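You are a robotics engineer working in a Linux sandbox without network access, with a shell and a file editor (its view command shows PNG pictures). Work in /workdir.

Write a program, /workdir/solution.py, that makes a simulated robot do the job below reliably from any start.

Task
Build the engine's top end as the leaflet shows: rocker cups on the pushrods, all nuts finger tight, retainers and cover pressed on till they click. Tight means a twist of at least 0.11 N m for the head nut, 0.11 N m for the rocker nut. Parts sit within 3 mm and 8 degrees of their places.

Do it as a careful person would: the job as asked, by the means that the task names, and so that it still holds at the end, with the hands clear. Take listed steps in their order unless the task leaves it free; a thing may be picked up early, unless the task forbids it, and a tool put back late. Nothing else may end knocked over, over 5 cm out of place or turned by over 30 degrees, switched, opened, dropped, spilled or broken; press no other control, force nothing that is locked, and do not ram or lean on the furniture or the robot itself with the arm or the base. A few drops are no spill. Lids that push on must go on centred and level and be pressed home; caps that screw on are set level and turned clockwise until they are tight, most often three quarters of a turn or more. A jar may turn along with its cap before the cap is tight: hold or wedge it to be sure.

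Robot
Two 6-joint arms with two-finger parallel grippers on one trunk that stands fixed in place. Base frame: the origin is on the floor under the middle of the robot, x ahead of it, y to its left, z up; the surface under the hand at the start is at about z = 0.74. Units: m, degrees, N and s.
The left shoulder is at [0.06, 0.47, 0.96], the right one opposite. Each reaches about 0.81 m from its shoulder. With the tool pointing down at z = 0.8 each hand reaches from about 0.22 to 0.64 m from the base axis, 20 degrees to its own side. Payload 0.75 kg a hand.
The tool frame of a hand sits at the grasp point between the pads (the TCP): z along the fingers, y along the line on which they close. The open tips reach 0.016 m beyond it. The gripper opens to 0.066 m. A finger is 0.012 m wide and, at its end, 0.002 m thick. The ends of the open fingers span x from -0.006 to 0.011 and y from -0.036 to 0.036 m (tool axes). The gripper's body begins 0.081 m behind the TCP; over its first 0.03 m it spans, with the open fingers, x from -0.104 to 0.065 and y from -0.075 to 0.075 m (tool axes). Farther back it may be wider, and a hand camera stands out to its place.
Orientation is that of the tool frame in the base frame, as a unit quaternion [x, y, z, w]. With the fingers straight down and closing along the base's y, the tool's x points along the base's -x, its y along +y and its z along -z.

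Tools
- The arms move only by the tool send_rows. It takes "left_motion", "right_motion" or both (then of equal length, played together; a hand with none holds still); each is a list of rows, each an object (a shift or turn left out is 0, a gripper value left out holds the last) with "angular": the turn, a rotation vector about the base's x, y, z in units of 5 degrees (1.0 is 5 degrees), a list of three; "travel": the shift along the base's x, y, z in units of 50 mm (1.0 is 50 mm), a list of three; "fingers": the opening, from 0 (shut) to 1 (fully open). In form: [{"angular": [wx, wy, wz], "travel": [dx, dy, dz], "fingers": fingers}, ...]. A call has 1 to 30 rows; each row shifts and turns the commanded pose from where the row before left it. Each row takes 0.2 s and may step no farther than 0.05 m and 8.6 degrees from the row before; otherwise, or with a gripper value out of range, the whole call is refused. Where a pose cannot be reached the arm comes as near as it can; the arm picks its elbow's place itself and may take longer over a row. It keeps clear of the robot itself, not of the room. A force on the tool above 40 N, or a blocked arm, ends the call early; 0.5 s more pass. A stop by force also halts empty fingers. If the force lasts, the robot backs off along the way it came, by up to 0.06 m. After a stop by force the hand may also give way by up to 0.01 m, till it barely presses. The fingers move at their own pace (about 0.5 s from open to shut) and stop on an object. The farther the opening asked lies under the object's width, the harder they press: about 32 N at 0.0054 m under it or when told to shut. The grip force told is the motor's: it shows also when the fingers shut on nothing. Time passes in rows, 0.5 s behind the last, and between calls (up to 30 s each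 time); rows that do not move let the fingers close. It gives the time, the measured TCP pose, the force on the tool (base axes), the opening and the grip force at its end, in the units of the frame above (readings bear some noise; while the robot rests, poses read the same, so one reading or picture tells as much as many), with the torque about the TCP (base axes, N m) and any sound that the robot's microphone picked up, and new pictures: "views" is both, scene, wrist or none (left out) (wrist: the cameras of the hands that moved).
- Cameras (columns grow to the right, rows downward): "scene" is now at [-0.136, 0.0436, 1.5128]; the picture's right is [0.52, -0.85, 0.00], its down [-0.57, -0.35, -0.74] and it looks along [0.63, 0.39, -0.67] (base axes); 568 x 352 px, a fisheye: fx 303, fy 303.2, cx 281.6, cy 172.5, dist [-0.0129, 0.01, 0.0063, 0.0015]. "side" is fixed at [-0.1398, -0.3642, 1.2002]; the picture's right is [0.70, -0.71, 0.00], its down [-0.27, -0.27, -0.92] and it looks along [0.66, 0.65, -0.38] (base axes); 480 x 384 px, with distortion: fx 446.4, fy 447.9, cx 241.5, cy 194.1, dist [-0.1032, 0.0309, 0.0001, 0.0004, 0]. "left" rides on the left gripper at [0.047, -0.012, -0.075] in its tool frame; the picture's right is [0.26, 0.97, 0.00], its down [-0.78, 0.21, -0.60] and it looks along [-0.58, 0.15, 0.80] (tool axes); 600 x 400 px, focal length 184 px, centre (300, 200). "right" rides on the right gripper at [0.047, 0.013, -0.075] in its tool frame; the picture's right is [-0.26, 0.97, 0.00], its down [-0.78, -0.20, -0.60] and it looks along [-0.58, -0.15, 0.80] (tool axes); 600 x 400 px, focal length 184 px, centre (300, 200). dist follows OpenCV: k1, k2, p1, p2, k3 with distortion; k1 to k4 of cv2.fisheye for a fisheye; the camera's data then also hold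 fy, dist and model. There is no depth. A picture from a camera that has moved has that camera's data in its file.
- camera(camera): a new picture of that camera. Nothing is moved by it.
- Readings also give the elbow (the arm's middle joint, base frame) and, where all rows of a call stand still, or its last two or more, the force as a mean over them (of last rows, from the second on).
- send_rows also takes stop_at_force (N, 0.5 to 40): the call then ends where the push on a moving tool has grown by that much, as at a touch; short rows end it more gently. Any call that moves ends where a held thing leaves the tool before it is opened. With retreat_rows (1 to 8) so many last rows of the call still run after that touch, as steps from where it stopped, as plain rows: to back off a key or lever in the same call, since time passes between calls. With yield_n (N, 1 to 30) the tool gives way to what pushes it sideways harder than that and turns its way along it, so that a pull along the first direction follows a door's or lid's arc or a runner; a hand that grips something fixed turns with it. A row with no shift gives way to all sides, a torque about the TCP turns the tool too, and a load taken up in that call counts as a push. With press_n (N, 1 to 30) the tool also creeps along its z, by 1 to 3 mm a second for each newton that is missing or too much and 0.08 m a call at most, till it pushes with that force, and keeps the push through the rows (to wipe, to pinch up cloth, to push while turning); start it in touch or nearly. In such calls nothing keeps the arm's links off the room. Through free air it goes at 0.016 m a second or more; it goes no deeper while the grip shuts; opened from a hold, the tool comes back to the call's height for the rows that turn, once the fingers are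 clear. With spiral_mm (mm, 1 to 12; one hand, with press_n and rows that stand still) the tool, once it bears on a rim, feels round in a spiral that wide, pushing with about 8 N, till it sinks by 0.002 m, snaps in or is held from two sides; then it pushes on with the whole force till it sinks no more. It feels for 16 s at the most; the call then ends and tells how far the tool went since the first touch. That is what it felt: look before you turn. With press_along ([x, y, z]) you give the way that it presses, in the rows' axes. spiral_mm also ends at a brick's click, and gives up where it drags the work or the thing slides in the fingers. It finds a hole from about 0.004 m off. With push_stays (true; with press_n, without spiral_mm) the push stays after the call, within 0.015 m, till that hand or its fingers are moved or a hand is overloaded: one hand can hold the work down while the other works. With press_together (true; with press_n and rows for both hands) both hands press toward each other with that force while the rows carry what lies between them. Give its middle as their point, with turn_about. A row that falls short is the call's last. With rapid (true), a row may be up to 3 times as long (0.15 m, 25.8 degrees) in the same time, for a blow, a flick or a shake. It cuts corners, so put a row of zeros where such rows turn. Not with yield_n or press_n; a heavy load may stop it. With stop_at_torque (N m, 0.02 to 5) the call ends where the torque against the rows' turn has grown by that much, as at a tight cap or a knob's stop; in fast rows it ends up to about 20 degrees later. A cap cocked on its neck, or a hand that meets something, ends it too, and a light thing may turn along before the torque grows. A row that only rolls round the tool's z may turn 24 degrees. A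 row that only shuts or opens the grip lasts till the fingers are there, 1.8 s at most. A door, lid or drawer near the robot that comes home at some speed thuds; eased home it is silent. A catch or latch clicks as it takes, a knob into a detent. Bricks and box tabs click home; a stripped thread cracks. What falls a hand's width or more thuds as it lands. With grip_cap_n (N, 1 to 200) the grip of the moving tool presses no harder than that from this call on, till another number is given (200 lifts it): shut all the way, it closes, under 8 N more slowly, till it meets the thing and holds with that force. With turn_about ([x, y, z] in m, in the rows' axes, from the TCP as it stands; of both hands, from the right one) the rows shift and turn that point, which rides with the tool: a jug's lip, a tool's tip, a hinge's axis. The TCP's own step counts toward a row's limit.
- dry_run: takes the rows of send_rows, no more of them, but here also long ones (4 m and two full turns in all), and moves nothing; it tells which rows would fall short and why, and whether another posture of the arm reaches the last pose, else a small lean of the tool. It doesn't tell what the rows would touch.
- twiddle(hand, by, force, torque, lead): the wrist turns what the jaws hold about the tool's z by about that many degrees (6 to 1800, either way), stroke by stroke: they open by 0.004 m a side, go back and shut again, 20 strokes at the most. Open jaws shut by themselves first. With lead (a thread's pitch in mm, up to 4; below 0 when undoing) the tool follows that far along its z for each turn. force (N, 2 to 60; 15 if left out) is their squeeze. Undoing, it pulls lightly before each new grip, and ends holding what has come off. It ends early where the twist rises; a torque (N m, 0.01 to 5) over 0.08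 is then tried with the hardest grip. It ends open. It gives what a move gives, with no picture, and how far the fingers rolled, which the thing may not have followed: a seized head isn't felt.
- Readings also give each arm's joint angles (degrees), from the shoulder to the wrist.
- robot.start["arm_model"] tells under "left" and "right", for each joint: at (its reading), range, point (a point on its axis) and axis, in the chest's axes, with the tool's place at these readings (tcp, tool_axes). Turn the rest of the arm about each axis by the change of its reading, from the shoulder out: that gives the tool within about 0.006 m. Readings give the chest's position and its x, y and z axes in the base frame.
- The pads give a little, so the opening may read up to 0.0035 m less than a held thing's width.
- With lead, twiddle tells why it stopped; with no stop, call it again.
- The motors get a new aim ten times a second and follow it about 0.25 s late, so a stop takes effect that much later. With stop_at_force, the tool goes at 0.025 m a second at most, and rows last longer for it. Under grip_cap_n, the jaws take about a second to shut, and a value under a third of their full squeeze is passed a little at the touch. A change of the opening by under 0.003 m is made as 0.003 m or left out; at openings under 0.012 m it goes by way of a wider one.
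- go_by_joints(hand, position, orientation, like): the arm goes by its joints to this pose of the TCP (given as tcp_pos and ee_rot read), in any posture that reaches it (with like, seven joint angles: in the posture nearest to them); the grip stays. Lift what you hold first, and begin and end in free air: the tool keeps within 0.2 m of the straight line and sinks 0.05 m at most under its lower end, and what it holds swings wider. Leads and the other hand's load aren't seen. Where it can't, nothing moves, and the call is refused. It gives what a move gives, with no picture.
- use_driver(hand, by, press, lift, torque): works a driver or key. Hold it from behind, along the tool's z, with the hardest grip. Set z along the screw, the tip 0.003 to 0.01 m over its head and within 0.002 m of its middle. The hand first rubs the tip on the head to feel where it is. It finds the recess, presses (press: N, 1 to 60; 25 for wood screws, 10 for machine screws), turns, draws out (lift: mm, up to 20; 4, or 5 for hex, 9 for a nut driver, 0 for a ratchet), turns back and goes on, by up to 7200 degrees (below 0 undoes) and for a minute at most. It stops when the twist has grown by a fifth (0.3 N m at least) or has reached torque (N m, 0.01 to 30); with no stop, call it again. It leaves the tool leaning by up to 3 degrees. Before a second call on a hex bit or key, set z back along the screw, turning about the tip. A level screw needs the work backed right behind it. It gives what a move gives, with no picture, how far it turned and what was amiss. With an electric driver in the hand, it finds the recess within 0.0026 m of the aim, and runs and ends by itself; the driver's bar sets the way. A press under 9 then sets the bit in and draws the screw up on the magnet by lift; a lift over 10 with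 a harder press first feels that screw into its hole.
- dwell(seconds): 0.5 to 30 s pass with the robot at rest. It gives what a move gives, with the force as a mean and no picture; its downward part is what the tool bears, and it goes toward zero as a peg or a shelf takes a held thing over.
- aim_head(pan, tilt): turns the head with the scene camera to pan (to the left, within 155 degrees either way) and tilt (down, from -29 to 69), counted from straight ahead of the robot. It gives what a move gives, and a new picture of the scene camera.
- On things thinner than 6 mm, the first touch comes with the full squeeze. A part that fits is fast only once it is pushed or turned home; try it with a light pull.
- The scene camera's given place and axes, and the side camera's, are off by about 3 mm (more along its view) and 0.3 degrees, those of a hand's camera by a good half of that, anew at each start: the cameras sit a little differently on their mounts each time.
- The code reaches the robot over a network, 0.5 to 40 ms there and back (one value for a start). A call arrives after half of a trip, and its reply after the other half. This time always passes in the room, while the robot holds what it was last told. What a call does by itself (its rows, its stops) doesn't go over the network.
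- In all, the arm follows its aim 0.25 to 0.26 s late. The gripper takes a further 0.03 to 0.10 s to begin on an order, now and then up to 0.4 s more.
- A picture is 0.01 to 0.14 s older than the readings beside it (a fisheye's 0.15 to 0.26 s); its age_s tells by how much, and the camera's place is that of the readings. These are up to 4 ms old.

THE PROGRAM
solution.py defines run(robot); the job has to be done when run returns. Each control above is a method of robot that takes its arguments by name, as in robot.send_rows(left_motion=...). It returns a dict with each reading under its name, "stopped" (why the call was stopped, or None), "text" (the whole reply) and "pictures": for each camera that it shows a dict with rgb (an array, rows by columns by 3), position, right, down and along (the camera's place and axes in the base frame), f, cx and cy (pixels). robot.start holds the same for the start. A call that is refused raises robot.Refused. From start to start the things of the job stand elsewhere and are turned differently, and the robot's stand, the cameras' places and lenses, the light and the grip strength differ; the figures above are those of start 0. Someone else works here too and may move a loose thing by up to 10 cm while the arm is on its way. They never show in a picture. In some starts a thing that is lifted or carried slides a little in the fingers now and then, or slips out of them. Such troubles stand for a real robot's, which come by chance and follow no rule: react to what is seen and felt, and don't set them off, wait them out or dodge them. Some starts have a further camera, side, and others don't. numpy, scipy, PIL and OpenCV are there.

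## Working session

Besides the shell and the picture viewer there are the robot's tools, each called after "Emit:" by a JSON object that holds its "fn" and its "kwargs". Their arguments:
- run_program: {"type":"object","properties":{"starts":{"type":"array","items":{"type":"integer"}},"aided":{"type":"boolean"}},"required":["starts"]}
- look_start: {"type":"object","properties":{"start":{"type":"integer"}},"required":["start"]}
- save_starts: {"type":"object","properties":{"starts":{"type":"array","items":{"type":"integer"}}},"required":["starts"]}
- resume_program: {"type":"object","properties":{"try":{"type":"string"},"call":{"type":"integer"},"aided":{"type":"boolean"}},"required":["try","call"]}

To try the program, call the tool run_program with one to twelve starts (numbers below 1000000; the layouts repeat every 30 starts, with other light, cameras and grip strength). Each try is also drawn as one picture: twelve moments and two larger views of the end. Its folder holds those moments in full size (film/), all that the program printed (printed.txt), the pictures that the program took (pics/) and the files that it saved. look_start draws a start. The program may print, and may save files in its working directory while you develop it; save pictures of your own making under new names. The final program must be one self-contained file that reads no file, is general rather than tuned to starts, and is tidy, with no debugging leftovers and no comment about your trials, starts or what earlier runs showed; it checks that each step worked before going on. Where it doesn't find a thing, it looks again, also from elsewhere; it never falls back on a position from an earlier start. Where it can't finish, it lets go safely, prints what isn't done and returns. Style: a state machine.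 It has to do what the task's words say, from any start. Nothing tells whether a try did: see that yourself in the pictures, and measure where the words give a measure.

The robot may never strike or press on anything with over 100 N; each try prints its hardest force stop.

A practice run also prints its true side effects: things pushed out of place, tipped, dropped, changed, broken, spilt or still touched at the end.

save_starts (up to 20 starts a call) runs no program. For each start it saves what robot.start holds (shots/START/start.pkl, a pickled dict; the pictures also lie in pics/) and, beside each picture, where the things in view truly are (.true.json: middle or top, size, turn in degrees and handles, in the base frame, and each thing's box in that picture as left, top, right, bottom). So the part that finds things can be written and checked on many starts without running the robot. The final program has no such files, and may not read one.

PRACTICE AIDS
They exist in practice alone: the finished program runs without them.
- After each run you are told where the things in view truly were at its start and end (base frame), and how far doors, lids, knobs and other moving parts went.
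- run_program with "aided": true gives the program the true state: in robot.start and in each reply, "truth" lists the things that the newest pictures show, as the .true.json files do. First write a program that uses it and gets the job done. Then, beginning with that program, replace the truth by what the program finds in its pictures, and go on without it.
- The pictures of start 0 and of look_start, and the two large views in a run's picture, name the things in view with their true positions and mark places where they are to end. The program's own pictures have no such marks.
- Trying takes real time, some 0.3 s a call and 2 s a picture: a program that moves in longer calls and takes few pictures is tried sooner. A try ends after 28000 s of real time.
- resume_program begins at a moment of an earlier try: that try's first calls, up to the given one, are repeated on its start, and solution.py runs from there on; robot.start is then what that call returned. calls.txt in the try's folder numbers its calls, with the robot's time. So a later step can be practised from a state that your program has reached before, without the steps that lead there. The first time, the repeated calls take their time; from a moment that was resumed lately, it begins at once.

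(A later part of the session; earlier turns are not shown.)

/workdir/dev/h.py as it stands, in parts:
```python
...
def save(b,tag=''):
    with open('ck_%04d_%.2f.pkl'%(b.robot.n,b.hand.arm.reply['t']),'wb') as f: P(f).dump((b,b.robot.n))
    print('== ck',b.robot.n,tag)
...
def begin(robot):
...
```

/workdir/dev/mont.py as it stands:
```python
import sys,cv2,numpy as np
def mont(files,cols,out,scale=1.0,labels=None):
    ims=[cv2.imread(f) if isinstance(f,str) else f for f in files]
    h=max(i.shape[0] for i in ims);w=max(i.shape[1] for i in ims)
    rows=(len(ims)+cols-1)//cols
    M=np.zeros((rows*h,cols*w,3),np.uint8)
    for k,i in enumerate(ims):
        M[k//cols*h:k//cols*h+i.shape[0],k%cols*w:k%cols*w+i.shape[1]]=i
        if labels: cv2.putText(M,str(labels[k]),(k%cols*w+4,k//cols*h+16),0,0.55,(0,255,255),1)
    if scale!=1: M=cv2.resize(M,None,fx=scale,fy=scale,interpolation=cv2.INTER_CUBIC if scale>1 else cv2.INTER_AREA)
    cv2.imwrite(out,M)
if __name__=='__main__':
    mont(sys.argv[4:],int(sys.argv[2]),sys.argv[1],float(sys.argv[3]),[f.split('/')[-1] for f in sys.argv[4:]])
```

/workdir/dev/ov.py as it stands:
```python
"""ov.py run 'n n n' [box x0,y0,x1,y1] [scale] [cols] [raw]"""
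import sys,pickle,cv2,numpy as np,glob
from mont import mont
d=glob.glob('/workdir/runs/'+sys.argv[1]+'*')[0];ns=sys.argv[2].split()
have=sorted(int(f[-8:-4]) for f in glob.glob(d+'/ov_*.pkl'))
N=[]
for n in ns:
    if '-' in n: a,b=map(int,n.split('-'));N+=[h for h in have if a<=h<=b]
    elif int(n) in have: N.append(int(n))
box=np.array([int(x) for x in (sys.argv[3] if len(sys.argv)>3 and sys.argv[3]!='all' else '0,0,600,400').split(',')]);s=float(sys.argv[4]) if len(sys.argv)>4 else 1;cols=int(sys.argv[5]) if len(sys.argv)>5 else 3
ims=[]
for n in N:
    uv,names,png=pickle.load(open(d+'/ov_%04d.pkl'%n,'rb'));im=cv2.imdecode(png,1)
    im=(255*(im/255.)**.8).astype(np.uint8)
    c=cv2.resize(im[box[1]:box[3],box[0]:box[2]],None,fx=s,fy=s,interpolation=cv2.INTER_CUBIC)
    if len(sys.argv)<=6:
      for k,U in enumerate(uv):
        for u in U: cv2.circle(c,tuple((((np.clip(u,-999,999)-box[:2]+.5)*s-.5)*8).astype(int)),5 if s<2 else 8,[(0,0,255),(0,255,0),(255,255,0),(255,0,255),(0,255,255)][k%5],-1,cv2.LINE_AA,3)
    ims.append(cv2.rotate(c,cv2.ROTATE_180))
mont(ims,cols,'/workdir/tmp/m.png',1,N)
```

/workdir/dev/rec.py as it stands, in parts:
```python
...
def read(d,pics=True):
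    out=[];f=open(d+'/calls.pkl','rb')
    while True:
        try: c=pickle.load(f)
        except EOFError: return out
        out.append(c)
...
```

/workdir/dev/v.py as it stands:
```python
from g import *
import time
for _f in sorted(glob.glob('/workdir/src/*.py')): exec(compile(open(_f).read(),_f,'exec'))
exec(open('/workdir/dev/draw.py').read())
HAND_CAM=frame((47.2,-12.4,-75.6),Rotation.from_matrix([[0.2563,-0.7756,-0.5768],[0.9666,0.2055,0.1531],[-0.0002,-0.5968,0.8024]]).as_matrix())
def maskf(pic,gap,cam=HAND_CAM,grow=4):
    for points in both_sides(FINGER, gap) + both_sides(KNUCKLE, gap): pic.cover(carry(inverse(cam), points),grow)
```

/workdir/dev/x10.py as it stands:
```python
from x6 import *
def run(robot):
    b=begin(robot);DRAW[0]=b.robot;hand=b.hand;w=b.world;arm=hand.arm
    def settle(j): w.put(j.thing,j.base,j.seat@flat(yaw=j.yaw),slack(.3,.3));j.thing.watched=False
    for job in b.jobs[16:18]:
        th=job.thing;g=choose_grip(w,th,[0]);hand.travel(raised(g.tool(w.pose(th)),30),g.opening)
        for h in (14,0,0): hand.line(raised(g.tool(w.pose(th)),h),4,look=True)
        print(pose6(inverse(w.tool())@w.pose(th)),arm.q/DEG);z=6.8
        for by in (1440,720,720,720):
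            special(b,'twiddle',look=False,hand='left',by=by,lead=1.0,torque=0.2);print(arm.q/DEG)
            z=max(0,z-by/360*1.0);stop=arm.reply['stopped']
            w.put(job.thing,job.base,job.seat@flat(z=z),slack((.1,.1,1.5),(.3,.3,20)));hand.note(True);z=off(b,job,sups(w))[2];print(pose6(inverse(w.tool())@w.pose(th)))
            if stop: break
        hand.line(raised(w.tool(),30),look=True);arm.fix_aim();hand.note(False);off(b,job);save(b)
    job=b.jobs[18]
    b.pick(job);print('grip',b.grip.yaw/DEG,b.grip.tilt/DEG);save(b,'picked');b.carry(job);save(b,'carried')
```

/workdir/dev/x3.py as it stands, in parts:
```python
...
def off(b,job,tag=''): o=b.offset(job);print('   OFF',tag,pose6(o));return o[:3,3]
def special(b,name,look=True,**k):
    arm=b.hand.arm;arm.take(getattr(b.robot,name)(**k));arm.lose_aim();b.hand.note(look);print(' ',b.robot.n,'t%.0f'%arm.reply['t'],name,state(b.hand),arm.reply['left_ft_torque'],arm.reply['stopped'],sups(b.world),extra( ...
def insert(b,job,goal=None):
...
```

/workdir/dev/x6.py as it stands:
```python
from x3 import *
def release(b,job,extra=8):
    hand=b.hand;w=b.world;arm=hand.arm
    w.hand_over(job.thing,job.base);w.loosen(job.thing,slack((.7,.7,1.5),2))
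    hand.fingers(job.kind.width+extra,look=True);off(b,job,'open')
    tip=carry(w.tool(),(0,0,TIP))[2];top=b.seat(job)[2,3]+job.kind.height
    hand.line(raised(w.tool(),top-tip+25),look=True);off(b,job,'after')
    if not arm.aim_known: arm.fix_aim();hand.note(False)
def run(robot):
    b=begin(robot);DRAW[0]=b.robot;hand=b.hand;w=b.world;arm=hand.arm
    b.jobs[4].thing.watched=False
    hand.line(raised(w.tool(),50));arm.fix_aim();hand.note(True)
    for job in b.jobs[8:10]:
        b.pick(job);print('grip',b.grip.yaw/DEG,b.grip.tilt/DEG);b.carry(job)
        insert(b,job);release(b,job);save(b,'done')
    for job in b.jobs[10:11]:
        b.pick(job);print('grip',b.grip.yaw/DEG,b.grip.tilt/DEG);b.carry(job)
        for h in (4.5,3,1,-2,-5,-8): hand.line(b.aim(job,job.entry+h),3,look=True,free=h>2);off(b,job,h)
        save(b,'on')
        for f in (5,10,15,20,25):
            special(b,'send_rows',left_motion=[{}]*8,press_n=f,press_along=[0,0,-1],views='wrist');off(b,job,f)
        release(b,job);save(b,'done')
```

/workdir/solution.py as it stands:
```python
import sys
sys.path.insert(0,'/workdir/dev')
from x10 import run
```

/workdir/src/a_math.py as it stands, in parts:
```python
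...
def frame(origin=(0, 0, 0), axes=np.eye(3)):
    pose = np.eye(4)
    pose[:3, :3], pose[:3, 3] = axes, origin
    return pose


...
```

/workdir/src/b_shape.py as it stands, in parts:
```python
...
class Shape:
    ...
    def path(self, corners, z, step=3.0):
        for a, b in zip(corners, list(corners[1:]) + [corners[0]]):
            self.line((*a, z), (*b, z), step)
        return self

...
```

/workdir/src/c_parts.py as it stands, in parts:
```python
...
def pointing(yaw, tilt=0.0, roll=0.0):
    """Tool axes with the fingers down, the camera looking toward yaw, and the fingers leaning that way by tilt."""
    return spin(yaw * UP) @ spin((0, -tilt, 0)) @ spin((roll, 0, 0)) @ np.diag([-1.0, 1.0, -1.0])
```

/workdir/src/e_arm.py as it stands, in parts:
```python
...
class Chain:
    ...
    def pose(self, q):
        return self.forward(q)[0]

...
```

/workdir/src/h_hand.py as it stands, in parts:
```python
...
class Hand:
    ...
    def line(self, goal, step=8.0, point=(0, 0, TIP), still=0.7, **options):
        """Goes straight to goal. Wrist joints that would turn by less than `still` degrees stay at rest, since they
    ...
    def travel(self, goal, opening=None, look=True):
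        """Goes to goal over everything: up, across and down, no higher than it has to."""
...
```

```bash
cd /workdir; sed -n '1,22p' runs/022_start0/printed.txt | cut -c1-330 | sed 's/block:.*head:/head:/'  ; python3 - <<'E'
import sys;sys.path.insert(0,'dev')
from rec import *
for n,k,r in read('runs/022_start0'):
    if n=='twiddle': print(k,r['left_joint angles'],r['left_tcp_pos'],r['text'].split('48.0]')[1])
E
python3 dev/ov.py 022 "291 293 295 297 298 303 309 310 313 315 318 319" all 0.8 4
```

```text
resumed /workdir/runs/021_start0/ck_0287_837.60.pkl
  288 t841 travel err [ 1.8  1.4 -2. ] [ 0.  -0.1  0.1] F[ 1. -1.  2.] gap 24.1/0N head:0.69 rockern:0.65 rockern:0.63  
  289 t843 line err [-0.5  2.3 -0.4] [ 0.1 -0.1  0.1] F[1. 0. 2.] gap 24.1/0N head:0.66 rockern:0.61 rockern:0.36  
  290 t845 line err [-0.   1.   0.7] [ 0.  -0.1  0.2] F[1. 1. 2.] gap 24.1/0N head:0.65 rockern:0.67  
  291 t847 line err [-0.1  0.8 -0.6] [0.1 0.1 0.2] F[-3.  0.  0.] gap 24.1/0N head:0.65 rockern:0.62  
[-0.4 -0.7 18. ] [-90.1 155.5  -0.5] [15.84 13.82 97.19 -1.12 69.2  -4.1 ]
  292 t907 twiddle F[-0.  0. -1.] gap 22.3/0N [-0.01, 0.12, -0.01] None head:0.65 rockern:0.62 left_mean force: [-0.4, -0.05, 0.75] | fingers rolled: 1050.0 | strokes: 7
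[  16.12   14.11   96.77   -1.38   69.59 -150.28]
   OFF head:0.69 rockern:0.59 [-0.  -0.   3.5] [  0.   -0.1 -17. ]
[ 0.1 -0.3 21.2] [ -88.8 -156.2    0.8]
  294 t955 twiddle F[ 1. -1.  0.] gap 22.3/0N [-0.04, -0.02, 0.0] None head:0.69 rockern:0.59 left_mean force: [0.25, 0.01, -0.12] | fingers rolled: 720.0 | strokes: 5
[  16.08   14.19   97.29   -1.34   68.91 -148.2 ]
   OFF head:0.69 rockern:0.61 [0.  0.  1.1] [ -0.1  -0.  -11.2]
[ 0.5  0.2 20.6] [ -93.7 -153.3    0.6]
  296 t1007 twiddle F[1. 0. 1.] gap 42.1/0N [0.05, 0.06, -0.04] the twist at the wrist rose to the torque asked for head:0.69 rockern:0.61 left_mean force: [0.12, 0.0, 0.46] | fingers rolled: 488.0 | strokes: 5 | stopped: the twist at the wrist rose to the torque asked for
[ 16.1   14.87  96.77  -1.9   69.54 -84.39]
   OFF head:0.60 rockern:0.63 rockern:0.64 [-0.   0.   1.2] [-0.1 -0.  -6.8]
[-1.7  0.1 18.4] [  5.9 179.1  -1.4]
  298 t1009 line err [-0.2  0.1  6.2] [-0.1 -1.1  0.6] F[-1.  0. -3.] gap 42.1/0N head:0.63 rockern:0.56 rockern:0.64  
   OFF  [-0.   0.   1.3] [-0.1 -0.1 -6.8]
== ck 299 
  300 t1014 travel err [-0.3  0.1 -2.5] [0.1 0.1 0.7] F[-4.  1. -0.] gap 25.9/0N head:0.72 rockern:0.68 rockern:0.64  
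{'hand': 'left', 'by': 1440, 'lead': 1.0, 'torque': 0.2} [16.1, 14.1, 0.0, 96.8, -1.4, 69.6, -150.3] [0.4546, 0.3606, 0.9298] 
fingers rolled: 1050.0
strokes: 7
{'hand': 'left', 'by': 720, 'lead': 1.0, 'torque': 0.2} [16.1, 14.2, 0.0, 97.3, -1.3, 68.9, -148.2] [0.4542, 0.3609, 0.9267] 
fingers rolled: 720.0
strokes: 5
{'hand': 'left', 'by': 720, 'lead': 1.0, 'torque': 0.2} [16.1, 14.8, 0.0, 96.8, -1.9, 69.6, -84.4] [0.4549, 0.3623, 0.9244] 
fingers rolled: 488.0
strokes: 5
stopped: the twist at the wrist rose to the torque asked for
{'hand': 'left', 'by': 1440, 'lead': 1.0, 'torque': 0.2} [21.7, 16.4, 0.0, 94.3, -1.5, 69.4, -145.7] [0.454, 0.3182, 0.9254] 
fingers rolled: 1050.0
strokes: 7
{'hand': 'left', 'by': 720, 'lead': 1.0, 'torque': 0.2} [21.6, 16.5, 0.0, 94.5, -1.5, 68.8, -143.7] [0.4546, 0.3193, 0.9229] 
fingers rolled: 720.0
strokes: 5
{'hand': 'left', 'by': 720, 'lead': 1.0, 'torque': 0.2} [21.7, 17.0, 0.0, 92.4, -0.9, 71.4, -70.8] [0.4553, 0.3155, 0.9299] 
fingers rolled: 512.0
strokes: 6
stopped: the twist at the wrist rose to the torque asked for
```

View /workdir/tmp/m.png

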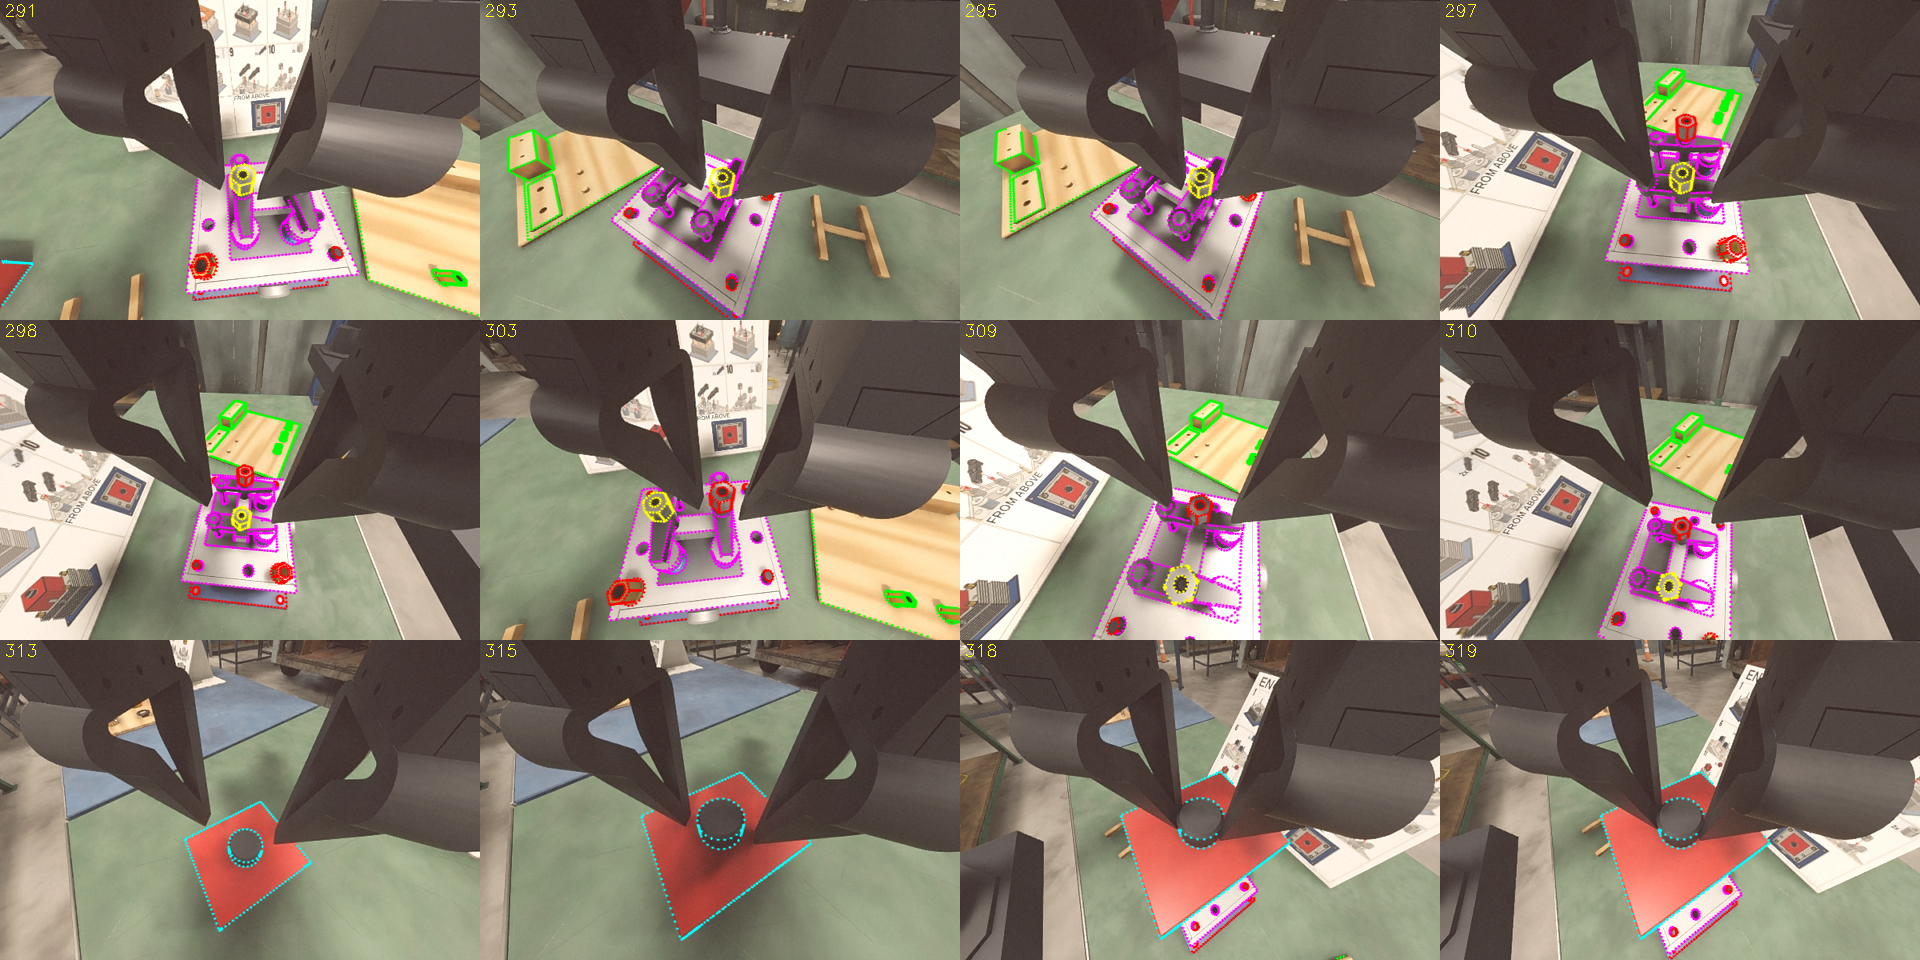

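```bash
cd /workdir; cat > dev/x11.py <<'E'
from x6 import *
def run(robot):
    b=begin(robot);DRAW[0]=b.robot;hand=b.hand;w=b.world;arm=hand.arm
    job=b.jobs[18]
    for h in (72,60,45,30,18,12,10,7,4,1,-2): hand.line(b.aim(job,h),4,look=True,free=h>10);off(b,job,h)
    for f in (10,15,20,25,30):
        special(b,'send_rows',left_motion=[{}]*8,press_n=f,press_along=[0,0,-1],views='wrist');off(b,job,f)
        if 'heard' in arm.reply['text']: break
    release(b,job,14);save(b)
    c=w.pose(job.thing)[:3,3]
    for yaw,t,d in ((0,30,110),(-60,35,110),(50,35,110),(0,0,40)):
        hand.travel(frame((c[0]-d*math.cos(yaw*DEG),c[1]-d*math.sin(yaw*DEG),c[2]+(120 if t==0 else 70)),pointing(yaw*DEG,t*DEG)),66);off(b,job)
E
sed -i 's/x10/x11/' solution.py
```

```text
(no output)
```

Emit:
{"fn": "resume_program", "kwargs": {"try": "022_start0", "call": 319}}

```text
start 0: the program ran to its end; ended at 1272 s after 22 calls; force stops 0; side effects: none; picture: runs/023_start0/film.png
truly, at the start (base frame, m): locating dowel middle [0.566, 0.089, 0.76], turned -111.0 degrees; locating dowel middle [0.548, 0.042, 0.76], turned -111.0 degrees; copper head gasket middle [0.355, 0.532, 0.755], turned -76.0 degrees; cylinder head middle [0.53, 0.536, 0.784], turned -76.0 degrees; valve spring middle [0.51, 0.11, 0.761], turned -111.0 degrees; engine pushrod middle [0.522, -0.023, 0.805], turned -111.0 degrees; rocker arm middle [0.444, 0.018, 0.757], turned -111.0 degrees; valve spring middle [0.492, 0.064, 0.761], turned -111.0 degrees; engine pushrod middle [0.503, -0.075, 0.805], turned -111.0 degrees; rocker arm middle [0.427, -0.024, 0.757], turned -111.0 degrees; head nut middle [0.398, 0.153, 0.761], turned -111.0 degrees; head nut middle [0.377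, 0.099, 0.761], turned -111.0 degrees; head nut middle [0.356, 0.045, 0.761], turned -111.0 degrees; head nut middle [0.335, -0.009, 0.761], turned -111.0 degrees; spring retainer middle [0.454, 0.132, 0.754], turned -111.0 degrees; rocker nut middle [0.439, -0.074, 0.757], turned -111.0 degrees
truly, at the end (base frame, m): copper head gasket middle [0.456, 0.34, 0.823], turned -90.0 degrees; cylinder head middle [0.451, 0.34, 0.868], turned -89.0 degrees; valve spring middle [0.43, 0.361, 0.871], turned -88.0 degrees; rocker arm middle [0.456, 0.361, 0.9], turned -89.0 degrees; valve spring middle [0.431, 0.319, 0.871], turned -54.0 degrees; engine pushrod middle [0.481, 0.319, 0.841], turned -56.0 degrees; rocker arm middle [0.457, 0.319, 0.9], turned -90.0 degrees; head nut middle [0.412, 0.394, 0.865], turned -83.0 degrees; head nut middle [0.376, 0.099, 0.761], turned -111.0 degrees; head nut middle [0.356, 0.045, 0.761], turned -111.0 degrees; head nut middle [0.335, -0.009, 0.761], turned -111.0 degrees; spring retainer middle [0.431, 0.361, 0.886], turned -87.0 degrees; spring retainer middle [0.431, 0.319, 0.886], turned -95.0 degrees; rocker nut middle [0.455, 0.361, 0.913], turned -97.0 degrees; valve cover middle [0.455, 0.34, 0.899], turned -89.0 degrees; gasket rest middle [0.355, 0.532, 0.747], turned -76.0 degrees
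0.1 -0.4] F[ 1.  1. -1.] gap 27.0/32N block:0.19 cover:0.89 head:0.93 held [ 2.4  0.1 91.6] [ 70.  165.8  -0. ] 
   OFF 10 [-0.3  0.5  9.8] [  0.6   0.2 179.6]
  327 t1229 line err [ 0.8 -0.3  1.6] [ 0.3 -0.  -0.5] F[ 5. -2. -2.] gap 27.0/32N block:0.17 cover:0.89 head:0.94 held [ 2.3  0.1 91.6] [ 70.  165.8  -0. ] 
   OFF 7 [-0.2  0.9  8.6] [  0.5  -0.  179.5]
  328 t1231 line err [ 0.1 -0.1 -0.3] [ 0.3 -0.1 -0.4] F[-1.  0.  2.] gap 27.0/32N cover:0.90 head:0.91 held [ 2.3  0.1 91.6] [ 70.  165.8  -0. ] 
   OFF 4 [-0.3  0.3  3.7] [  0.4  -0.2 179.6]
  329 t1232 line err [ 0.3 -0.1 -0.9] [ 0.5  0.5 -0.4] F[-3.  1.  0.] gap 27.0/32N cover:0.87 head:0.92 held [ 2.4  0.1 91.6] [ 70.  165.8  -0. ] 
   OFF 1 [-0.6 -0.3  0.1] [  0.7   0.7 179.6]
  330 t1233 line err [-0.3  0.1  2.5] [ 0.2 -0.4 -0.4] F[ 4. -1.  1.] gap 27.0/32N cover:0.86 head:0.92 held [ 2.4  0.1 91.6] [ 70.  165.8  -0. ] 
   OFF -2 [-0.3  0.2  0.5] [  0.3  -0.6 179.6]
  331 t1236 send_rows F[-0.  1. 10.] gap 27.0/32N [0.28, 0.6, 0.0] None cover:0.82 head:0.92 left_mean force: [0.75, -0.11, 8.11]
   OFF 10 [-0.4  1.5 -0.1] [ -0.   -2.3 179.6]
  332 t1238 send_rows F[-1.  1. 14.] gap 27.4/32N [0.33, 0.79, 0.05] None cover:0.78 head:0.92 left_mean force: [-1.61, 0.63, 13.85]
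   OFF 15 [-0.   2.2 -0.2] [ -0.3  -3.1 179.6]
  333 t1240 send_rows F[-1.  1. 20.] gap 27.4/32N [0.47, 1.09, 0.04] None cover:0.68 head:0.94 left_mean force: [-2.36, 1.07, 18.53] | heard: snap
   OFF 20 [ 0.5  4.4 -0.6] [ -0.7  -4.5 179.6]
  334 t1242 fingers  F[-0.  0.  0.] gap 42.5/0N cover:0.87 head:0.92  left_mean force: [1.67, -1.17, 4.02]
   OFF open [-0.2  0.9 -1.1] [  0.1  -0.5 179.6]
  335 t1244 line err [ 0.1 -0.1 -4. ] [ 0.  -0.   0.1] F[-1.  0. -2.] gap 42.5/0N block:0.62 cover:0.88 head:0.95  
   OFF after [-0.2  0.7 -1.1] [  0.1  -0.4 179.7]
== ck 336 
  337 t1249 travel err [ 0.4 -0.1  1.6] [-0.5 -0.5  0.8] F[-0. -0.  2.] gap 65.9/0N block:0.69 tray:0.69 cover:0.51 head:0.68  
   OFF  [-0.3  0.8 -0.9] [  0.1  -0.4 179.6]
  338 t1256 travel err [-0.9 -0.4 -1.1] [ 0.2 -0.1 -0.3] F[-3. -2.  0.] gap 65.9/0N block:0.60 cover:0.61 head:0.81  
   OFF  [-0.2  0.6 -0.7] [  0.1  -0.3 179.7]
  340 t1266 travel err [ 0.7  0.1 -0.8] [-0.3 -0.   0.2] F[ 0. -1.  1.] gap 65.9/0N block:0.66 cover:0.54 head:0.73  
   OFF  [-0.1  0.7 -0.8] [  0.1  -0.3 179.7]
  341 t1272 travel err [-1.4 -0.2  3.1] [-0.2 -0.3 -0. ] F[ 0. -0. -1.] gap 65.9/0N block:0.68 tray:0.79 cover:0.74 head:0.65  
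   OFF  [-0.1  0.8 -0.9] [  0.   -0.2 179.8]
```

```bash
cd /workdir; python3 dev/ov.py 023 "324 330 333 337 338 340" all 1 3
```

```text
(no output)
```

View /workdir/tmp/m.png

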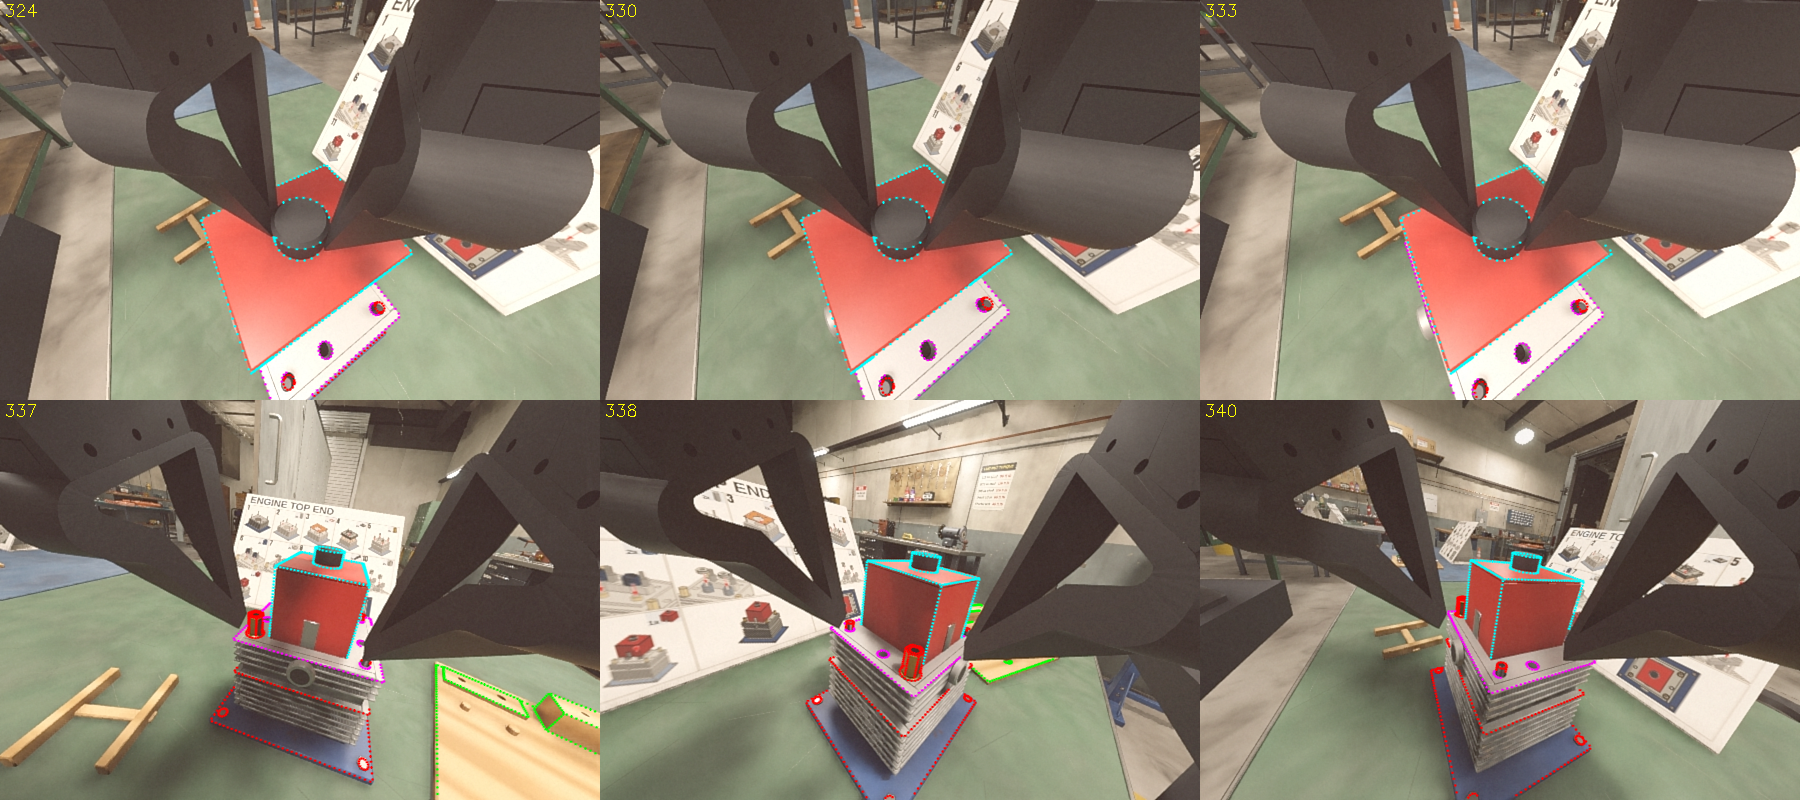

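```bash
cd /workdir; cat dev/par.py | head -80; cat dev/ba2.py | head -90
```

```text
from v import *
PM=[(a,b) for a in(-1,1) for b in(-1,1)]
def block(p):
    s=Shape();H=p['H']
    s.solid(-62,62,-52,52,-H,0).rectangle(-p['dx'],p['dx'],-p['dy'],p['dy'],0,4)
    s.solid(-p['fx'],p['fx'],-p['fy'],p['fy'],-H+12,p['fz']).rectangle(-p['fx'],p['fx'],-p['fy'],p['fy'],p['fz'],4)
    s.solid(-p['bx'],p['bx'],-p['by'],p['by'],-H-6,-H).rectangle(-p['bx'],p['bx'],-p['by'],p['by'],-H,5)
    s.ring(0,p['cy'],0,p['cr'],40)
    for a,b in PM: s.rod(54*a,43*b,p['sr'],0,p['sh']); s.ring(p['hx']*a,p['hy']*b,-H+p['hz'],p['hr'])
    for a in(-1,1): s.ring(54*a,p['ddy'],0,p['dr']).ring(p['px']*a,p['py'],0,p['pr'])
    return s
BLOCK=dict(H=68,dx=62,dy=52,fx=68,fy=57.5,fz=-6,bx=86,by=74,cy=-15,cr=27.5,sr=4,sh=40,hx=78,hy=65,hz=2,hr=4.5,ddy=-10,dr=5.3,px=21,py=26,pr=3.75)
def head(p):
    s=Shape()
    s.solid(-p['fx'],p['fx'],-p['fy'],p['fy'],-30,p['fz']).rectangle(-p['fx'],p['fx'],-p['fy'],p['fy'],p['fz'],4)
    s.solid(-p['qx'],p['qx'],-p['qy'],p['qy'],0,p['qz']).rectangle(-p['qx'],p['qx'],-p['qy'],p['qy'],p['qz'])
    s.box(-p['ex'],p['ex'],-p['ey'],p['ey'],p['qz'],p['ez'],foot=False)
    for a,b in PM: s.ring(54*a,43*b,0,p['sr'])
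    for a in(-1,1):
        s.ring(54*a,-10,0,p['dr']).ring(21*a,p['py'],p['qz'],p['pr'])
        s.rod(p['rx']*a,0,p['cr'],p['ez'],p['cz']).rod(p['rx']*a,0,p['rr'],p['cz'],p['rz'])
        s.rod(p['rx']*a,p['vy'],p['gr'],p['qz'],p['gz'],foot=True).rod(p['rx']*a,p['vy'],p['vr'],p['gz'],p['vz'])
    return s
HEAD=dict(fx=68.2,fy=57.3,fz=-.4,qx=34,qy=40,qz=5.5,ex=27,ey=7.5,ez=27,sr=4.6,dr=5.3,py=26,pr=3.6,rx=21,cr=6,cz=41,rr=2.7,rz=57.5,vy=-24,gr=6,gz=12,vr=2.6,vz=37.5)
def gasket(p):
    s=Shape().rectangle(-62,62,-52,52,0).ring(0,p['cy'],0,p['cr'],40)
    for a,b in PM: s.ring(p['sx']*a,p['sy']*b,0,p['sr'])
    for a in(-1,1): s.ring(p['sx']*a,p['dy'],0,p['dr']).ring(p['px']*a,p['py'],0,p['pr'])
    return s
GASKET=dict(cy=-15,cr=27.5,sx=54,sy=43,sr=4.8,dy=-10,dr=5.5,px=21,py=26,pr=5.3)
def cover(p):
    s=Shape().box(-p['x'],p['x'],-p['y'],p['y'],0,p['z']).rod(0,0,p['r'],p['z'],p['k'],foot=True)
    return s
COVER=dict(x=38,y=44,z=78,r=14,k=92)
def hexa(r,a0=0): return [(r*math.cos(a0+i*math.pi/3),r*math.sin(a0+i*math.pi/3)) for i in range(6)]
def hnut(p):
    s=Shape().path(hexa(p['nr']),22,2).path(hexa(p['nb']),22,2).ring(0,0,p['nfz'],p['nf'],20);s.cylinders.append((0,0,p['nr']*.87,0,22))
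    for x,y in hexa(p['nr']): s.line((x,y,2),(x,y,22))
    return s
def rnut(p):
    s=Shape().path(hexa(p['mr']),14,2).path(hexa(p['mr']),0,2).path(hexa(p['mb']),14,2);s.cylinders.append((0,0,p['mr']*.87,0,14))
    for x,y in hexa(p['mr']): s.line((x,y,0),(x,y,14))
    return s
def ret(p): return Shape().rod(0,0,p['tr'],0,p['tz'],foot=True).ring(0,0,p['tz'],p['tb'])
def spring(p): return Shape().rod(0,0,p['gr'],0,p['gz'],foot=True).ring(0,0,p['gz'],p['gb'],20)
def rocker(p):
    s=Shape().ring(0,0,p['kz'],p['kb']).ring(0,0,p['kz'],p['kr'],20).ring(0,p['ky'],p['kz'],p['kc'],16).ring(0,p['ky'],p['kt'],p['kd'])
    for a in(-1,1):
        s.line((a*p['w1'],-6,p['kz']),(a*p['w2'],p['ke'],p['ez'])).line((a*p['w3'],6,p['kz']),(a*p['w4'],22,p['kz']))
    s.line((-p['w2'],p['ke'],p['ez']),(p['w2'],p['ke'],p['ez']),2)
    s.solid(-3,3,-30,30,0,11)
    return s
def tray(p):
    s=Shape().rectangle(p['x0'],p['x1'],p['y0'],p['y1'],0,6).solid(p['x0'],p['x1'],p['y0'],p['y1'],-10,0)
    s.box(p['a0'],p['a1'],p['b0'],p['b1'],0,p['c'],4).box(p['d0'],p['d1'],p['e0'],p['e1'],0,p['f'],4,foot=False)
    for x in(-87,-29,29,87): s.add(hnut(p),flat(x,0))
    for x in(-87,-37): s.add(ret(p),flat(x,60)).add(spring(p),flat(x,120)).rod(x,180,p['dr'],p['f'],p['dz'])
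    for x in(33,88): s.rod(x,180,p['pr'],p['c'],p['pz'])
    for y in(60,120): s.add(rnut(p),flat(110,y))
    for x in(23,68): s.add(rocker(p),flat(x,p['ry']))
    return s
TRAY=dict(x0=-122,x1=128,y0=-28,y1=210,a0=8,a1=114,b0=165,b1=195,c=36,d0=-112,d1=-12,e0=164,e1=196,f=6,nr=7.2,nb=4.8,nf=8.4,nfz=1,mr=8,mb=3.7,tr=10,tz=8,tb=3.3,gr=9.7,gz=21.5,gb=7.5,dr=5,dz=20,pr=3,pz=109,ry=91,
  kz=12,kb=3.5,kr=8,ky=26,kc=7,kt=15,kd=4,w1=6,w2=3.3,ke=-31,ez=12,w3=6,w4=6)
def ba(fn,p,views,free=None,its=4,prior=1.5):
    p=dict(p);keys=free or list(p)
    for it in range(its):
        sh=fn(p);shs=[fn({**p,k:p[k]+1e-3}) for k in keys]
        H=np.eye(len(keys))/prior**2;g=np.zeros(len(keys))
        for V in views:
            pic=V['pic'];M=slack(5,3)
            f=pic.refine(sh,V['T'],M,np.zeros(6),reaches=(2.5,2,1.5));V['T']=T=f.pose;V['f']=f
            eye=inverse(T)[:3,3];P,D,Ln=sh.contour(eye);seen=carry(T,P)
            keep=(seen[:,2]>15)&(Ln>0)&pic.is_free(pic.project(seen))&~sh.hides(eye,P)
            uv,n,fl=pic.linearise(T,P[keep],D[keep],M);Jc=np.einsum('ni,nik->nk',n,fl)
            Jp=np.array([((pic.project(carry(T,s2.contour(eye)[0][keep]))-uv)*n).sum(1)*1e3 for s2 in shs]).T
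            gap,cl=pic.nearest_edges(uv,n,3 if it<its/2 else 2)
            ln=np.minimum(norm(pic.project(carry(T,P[keep]+D[keep]*.1))-uv,axis=1)*10*Ln[keep],4)
            w=ln*cl/(1+(gap/(2 if it<its/2 else 1))**2)**2
            A=np.linalg.inv((Jc.T*w)@Jc+np.eye(6));B=(Jp.T*w)@Jc
            H+=(Jp.T*w)@Jp-B@A@B.T;g+=Jp.T@(w*gap)-B@A@(Jc.T@(w*gap))
from par import *
out=[]
def search(fn,p,W,f):
    pic=Picture(load(f));maskf(pic,66);best=None
    for yaw in np.arange(-40,41,8):
        F=pic.fit(fn(p),inverse(pic.pose)@W@flat(yaw=yaw*DEG),slack((8,8,4),(1,1,3)))
        if best is None or F.support>best.support:best=F
    W=pic.pose@best.pose;print(best.support,W[:3,3],heading(W)/DEG)
    return flat(*W[:3,3],heading(W))
A='/workdir/runs/006_start0/pics/%03d_left.png'
W=search(block,BLOCK,flat(455,335,820,-90*DEG),A%265)
V=gather(block,BLOCK,W,FILES,1000,.35);p=ba(block,BLOCK,V,its=8,prior=3)
out+=[draw(v['pic'],[(block(p),v['T'])],600) for v in V[-3:]]
W=search(cover,COVER,flat(410,715,740,-90*DEG),A%284)
V=gather(cover,COVER,W,FILES,350,.35);p2=ba(cover,COVER,V,its=8,free=['y','z','r','k'])
out+=[draw(v['pic'],[(cover(p2),v['T'])],600) for v in V[-2:]]
V=gather(tray,TRAY,flat(366.5,72,750,-111.3*DEG),FILES,1500,.3);p3=ba(tray,TRAY,V,its=8,prior=3)
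out+=[draw(v['pic'],[(tray(p3),v['T'])],600) for v in V[-6:-2]]
mont(out,3,'../tmp/m.png')
pickle.dump((p,p2,p3),open('../tmp/p2.pkl','wb'))
```

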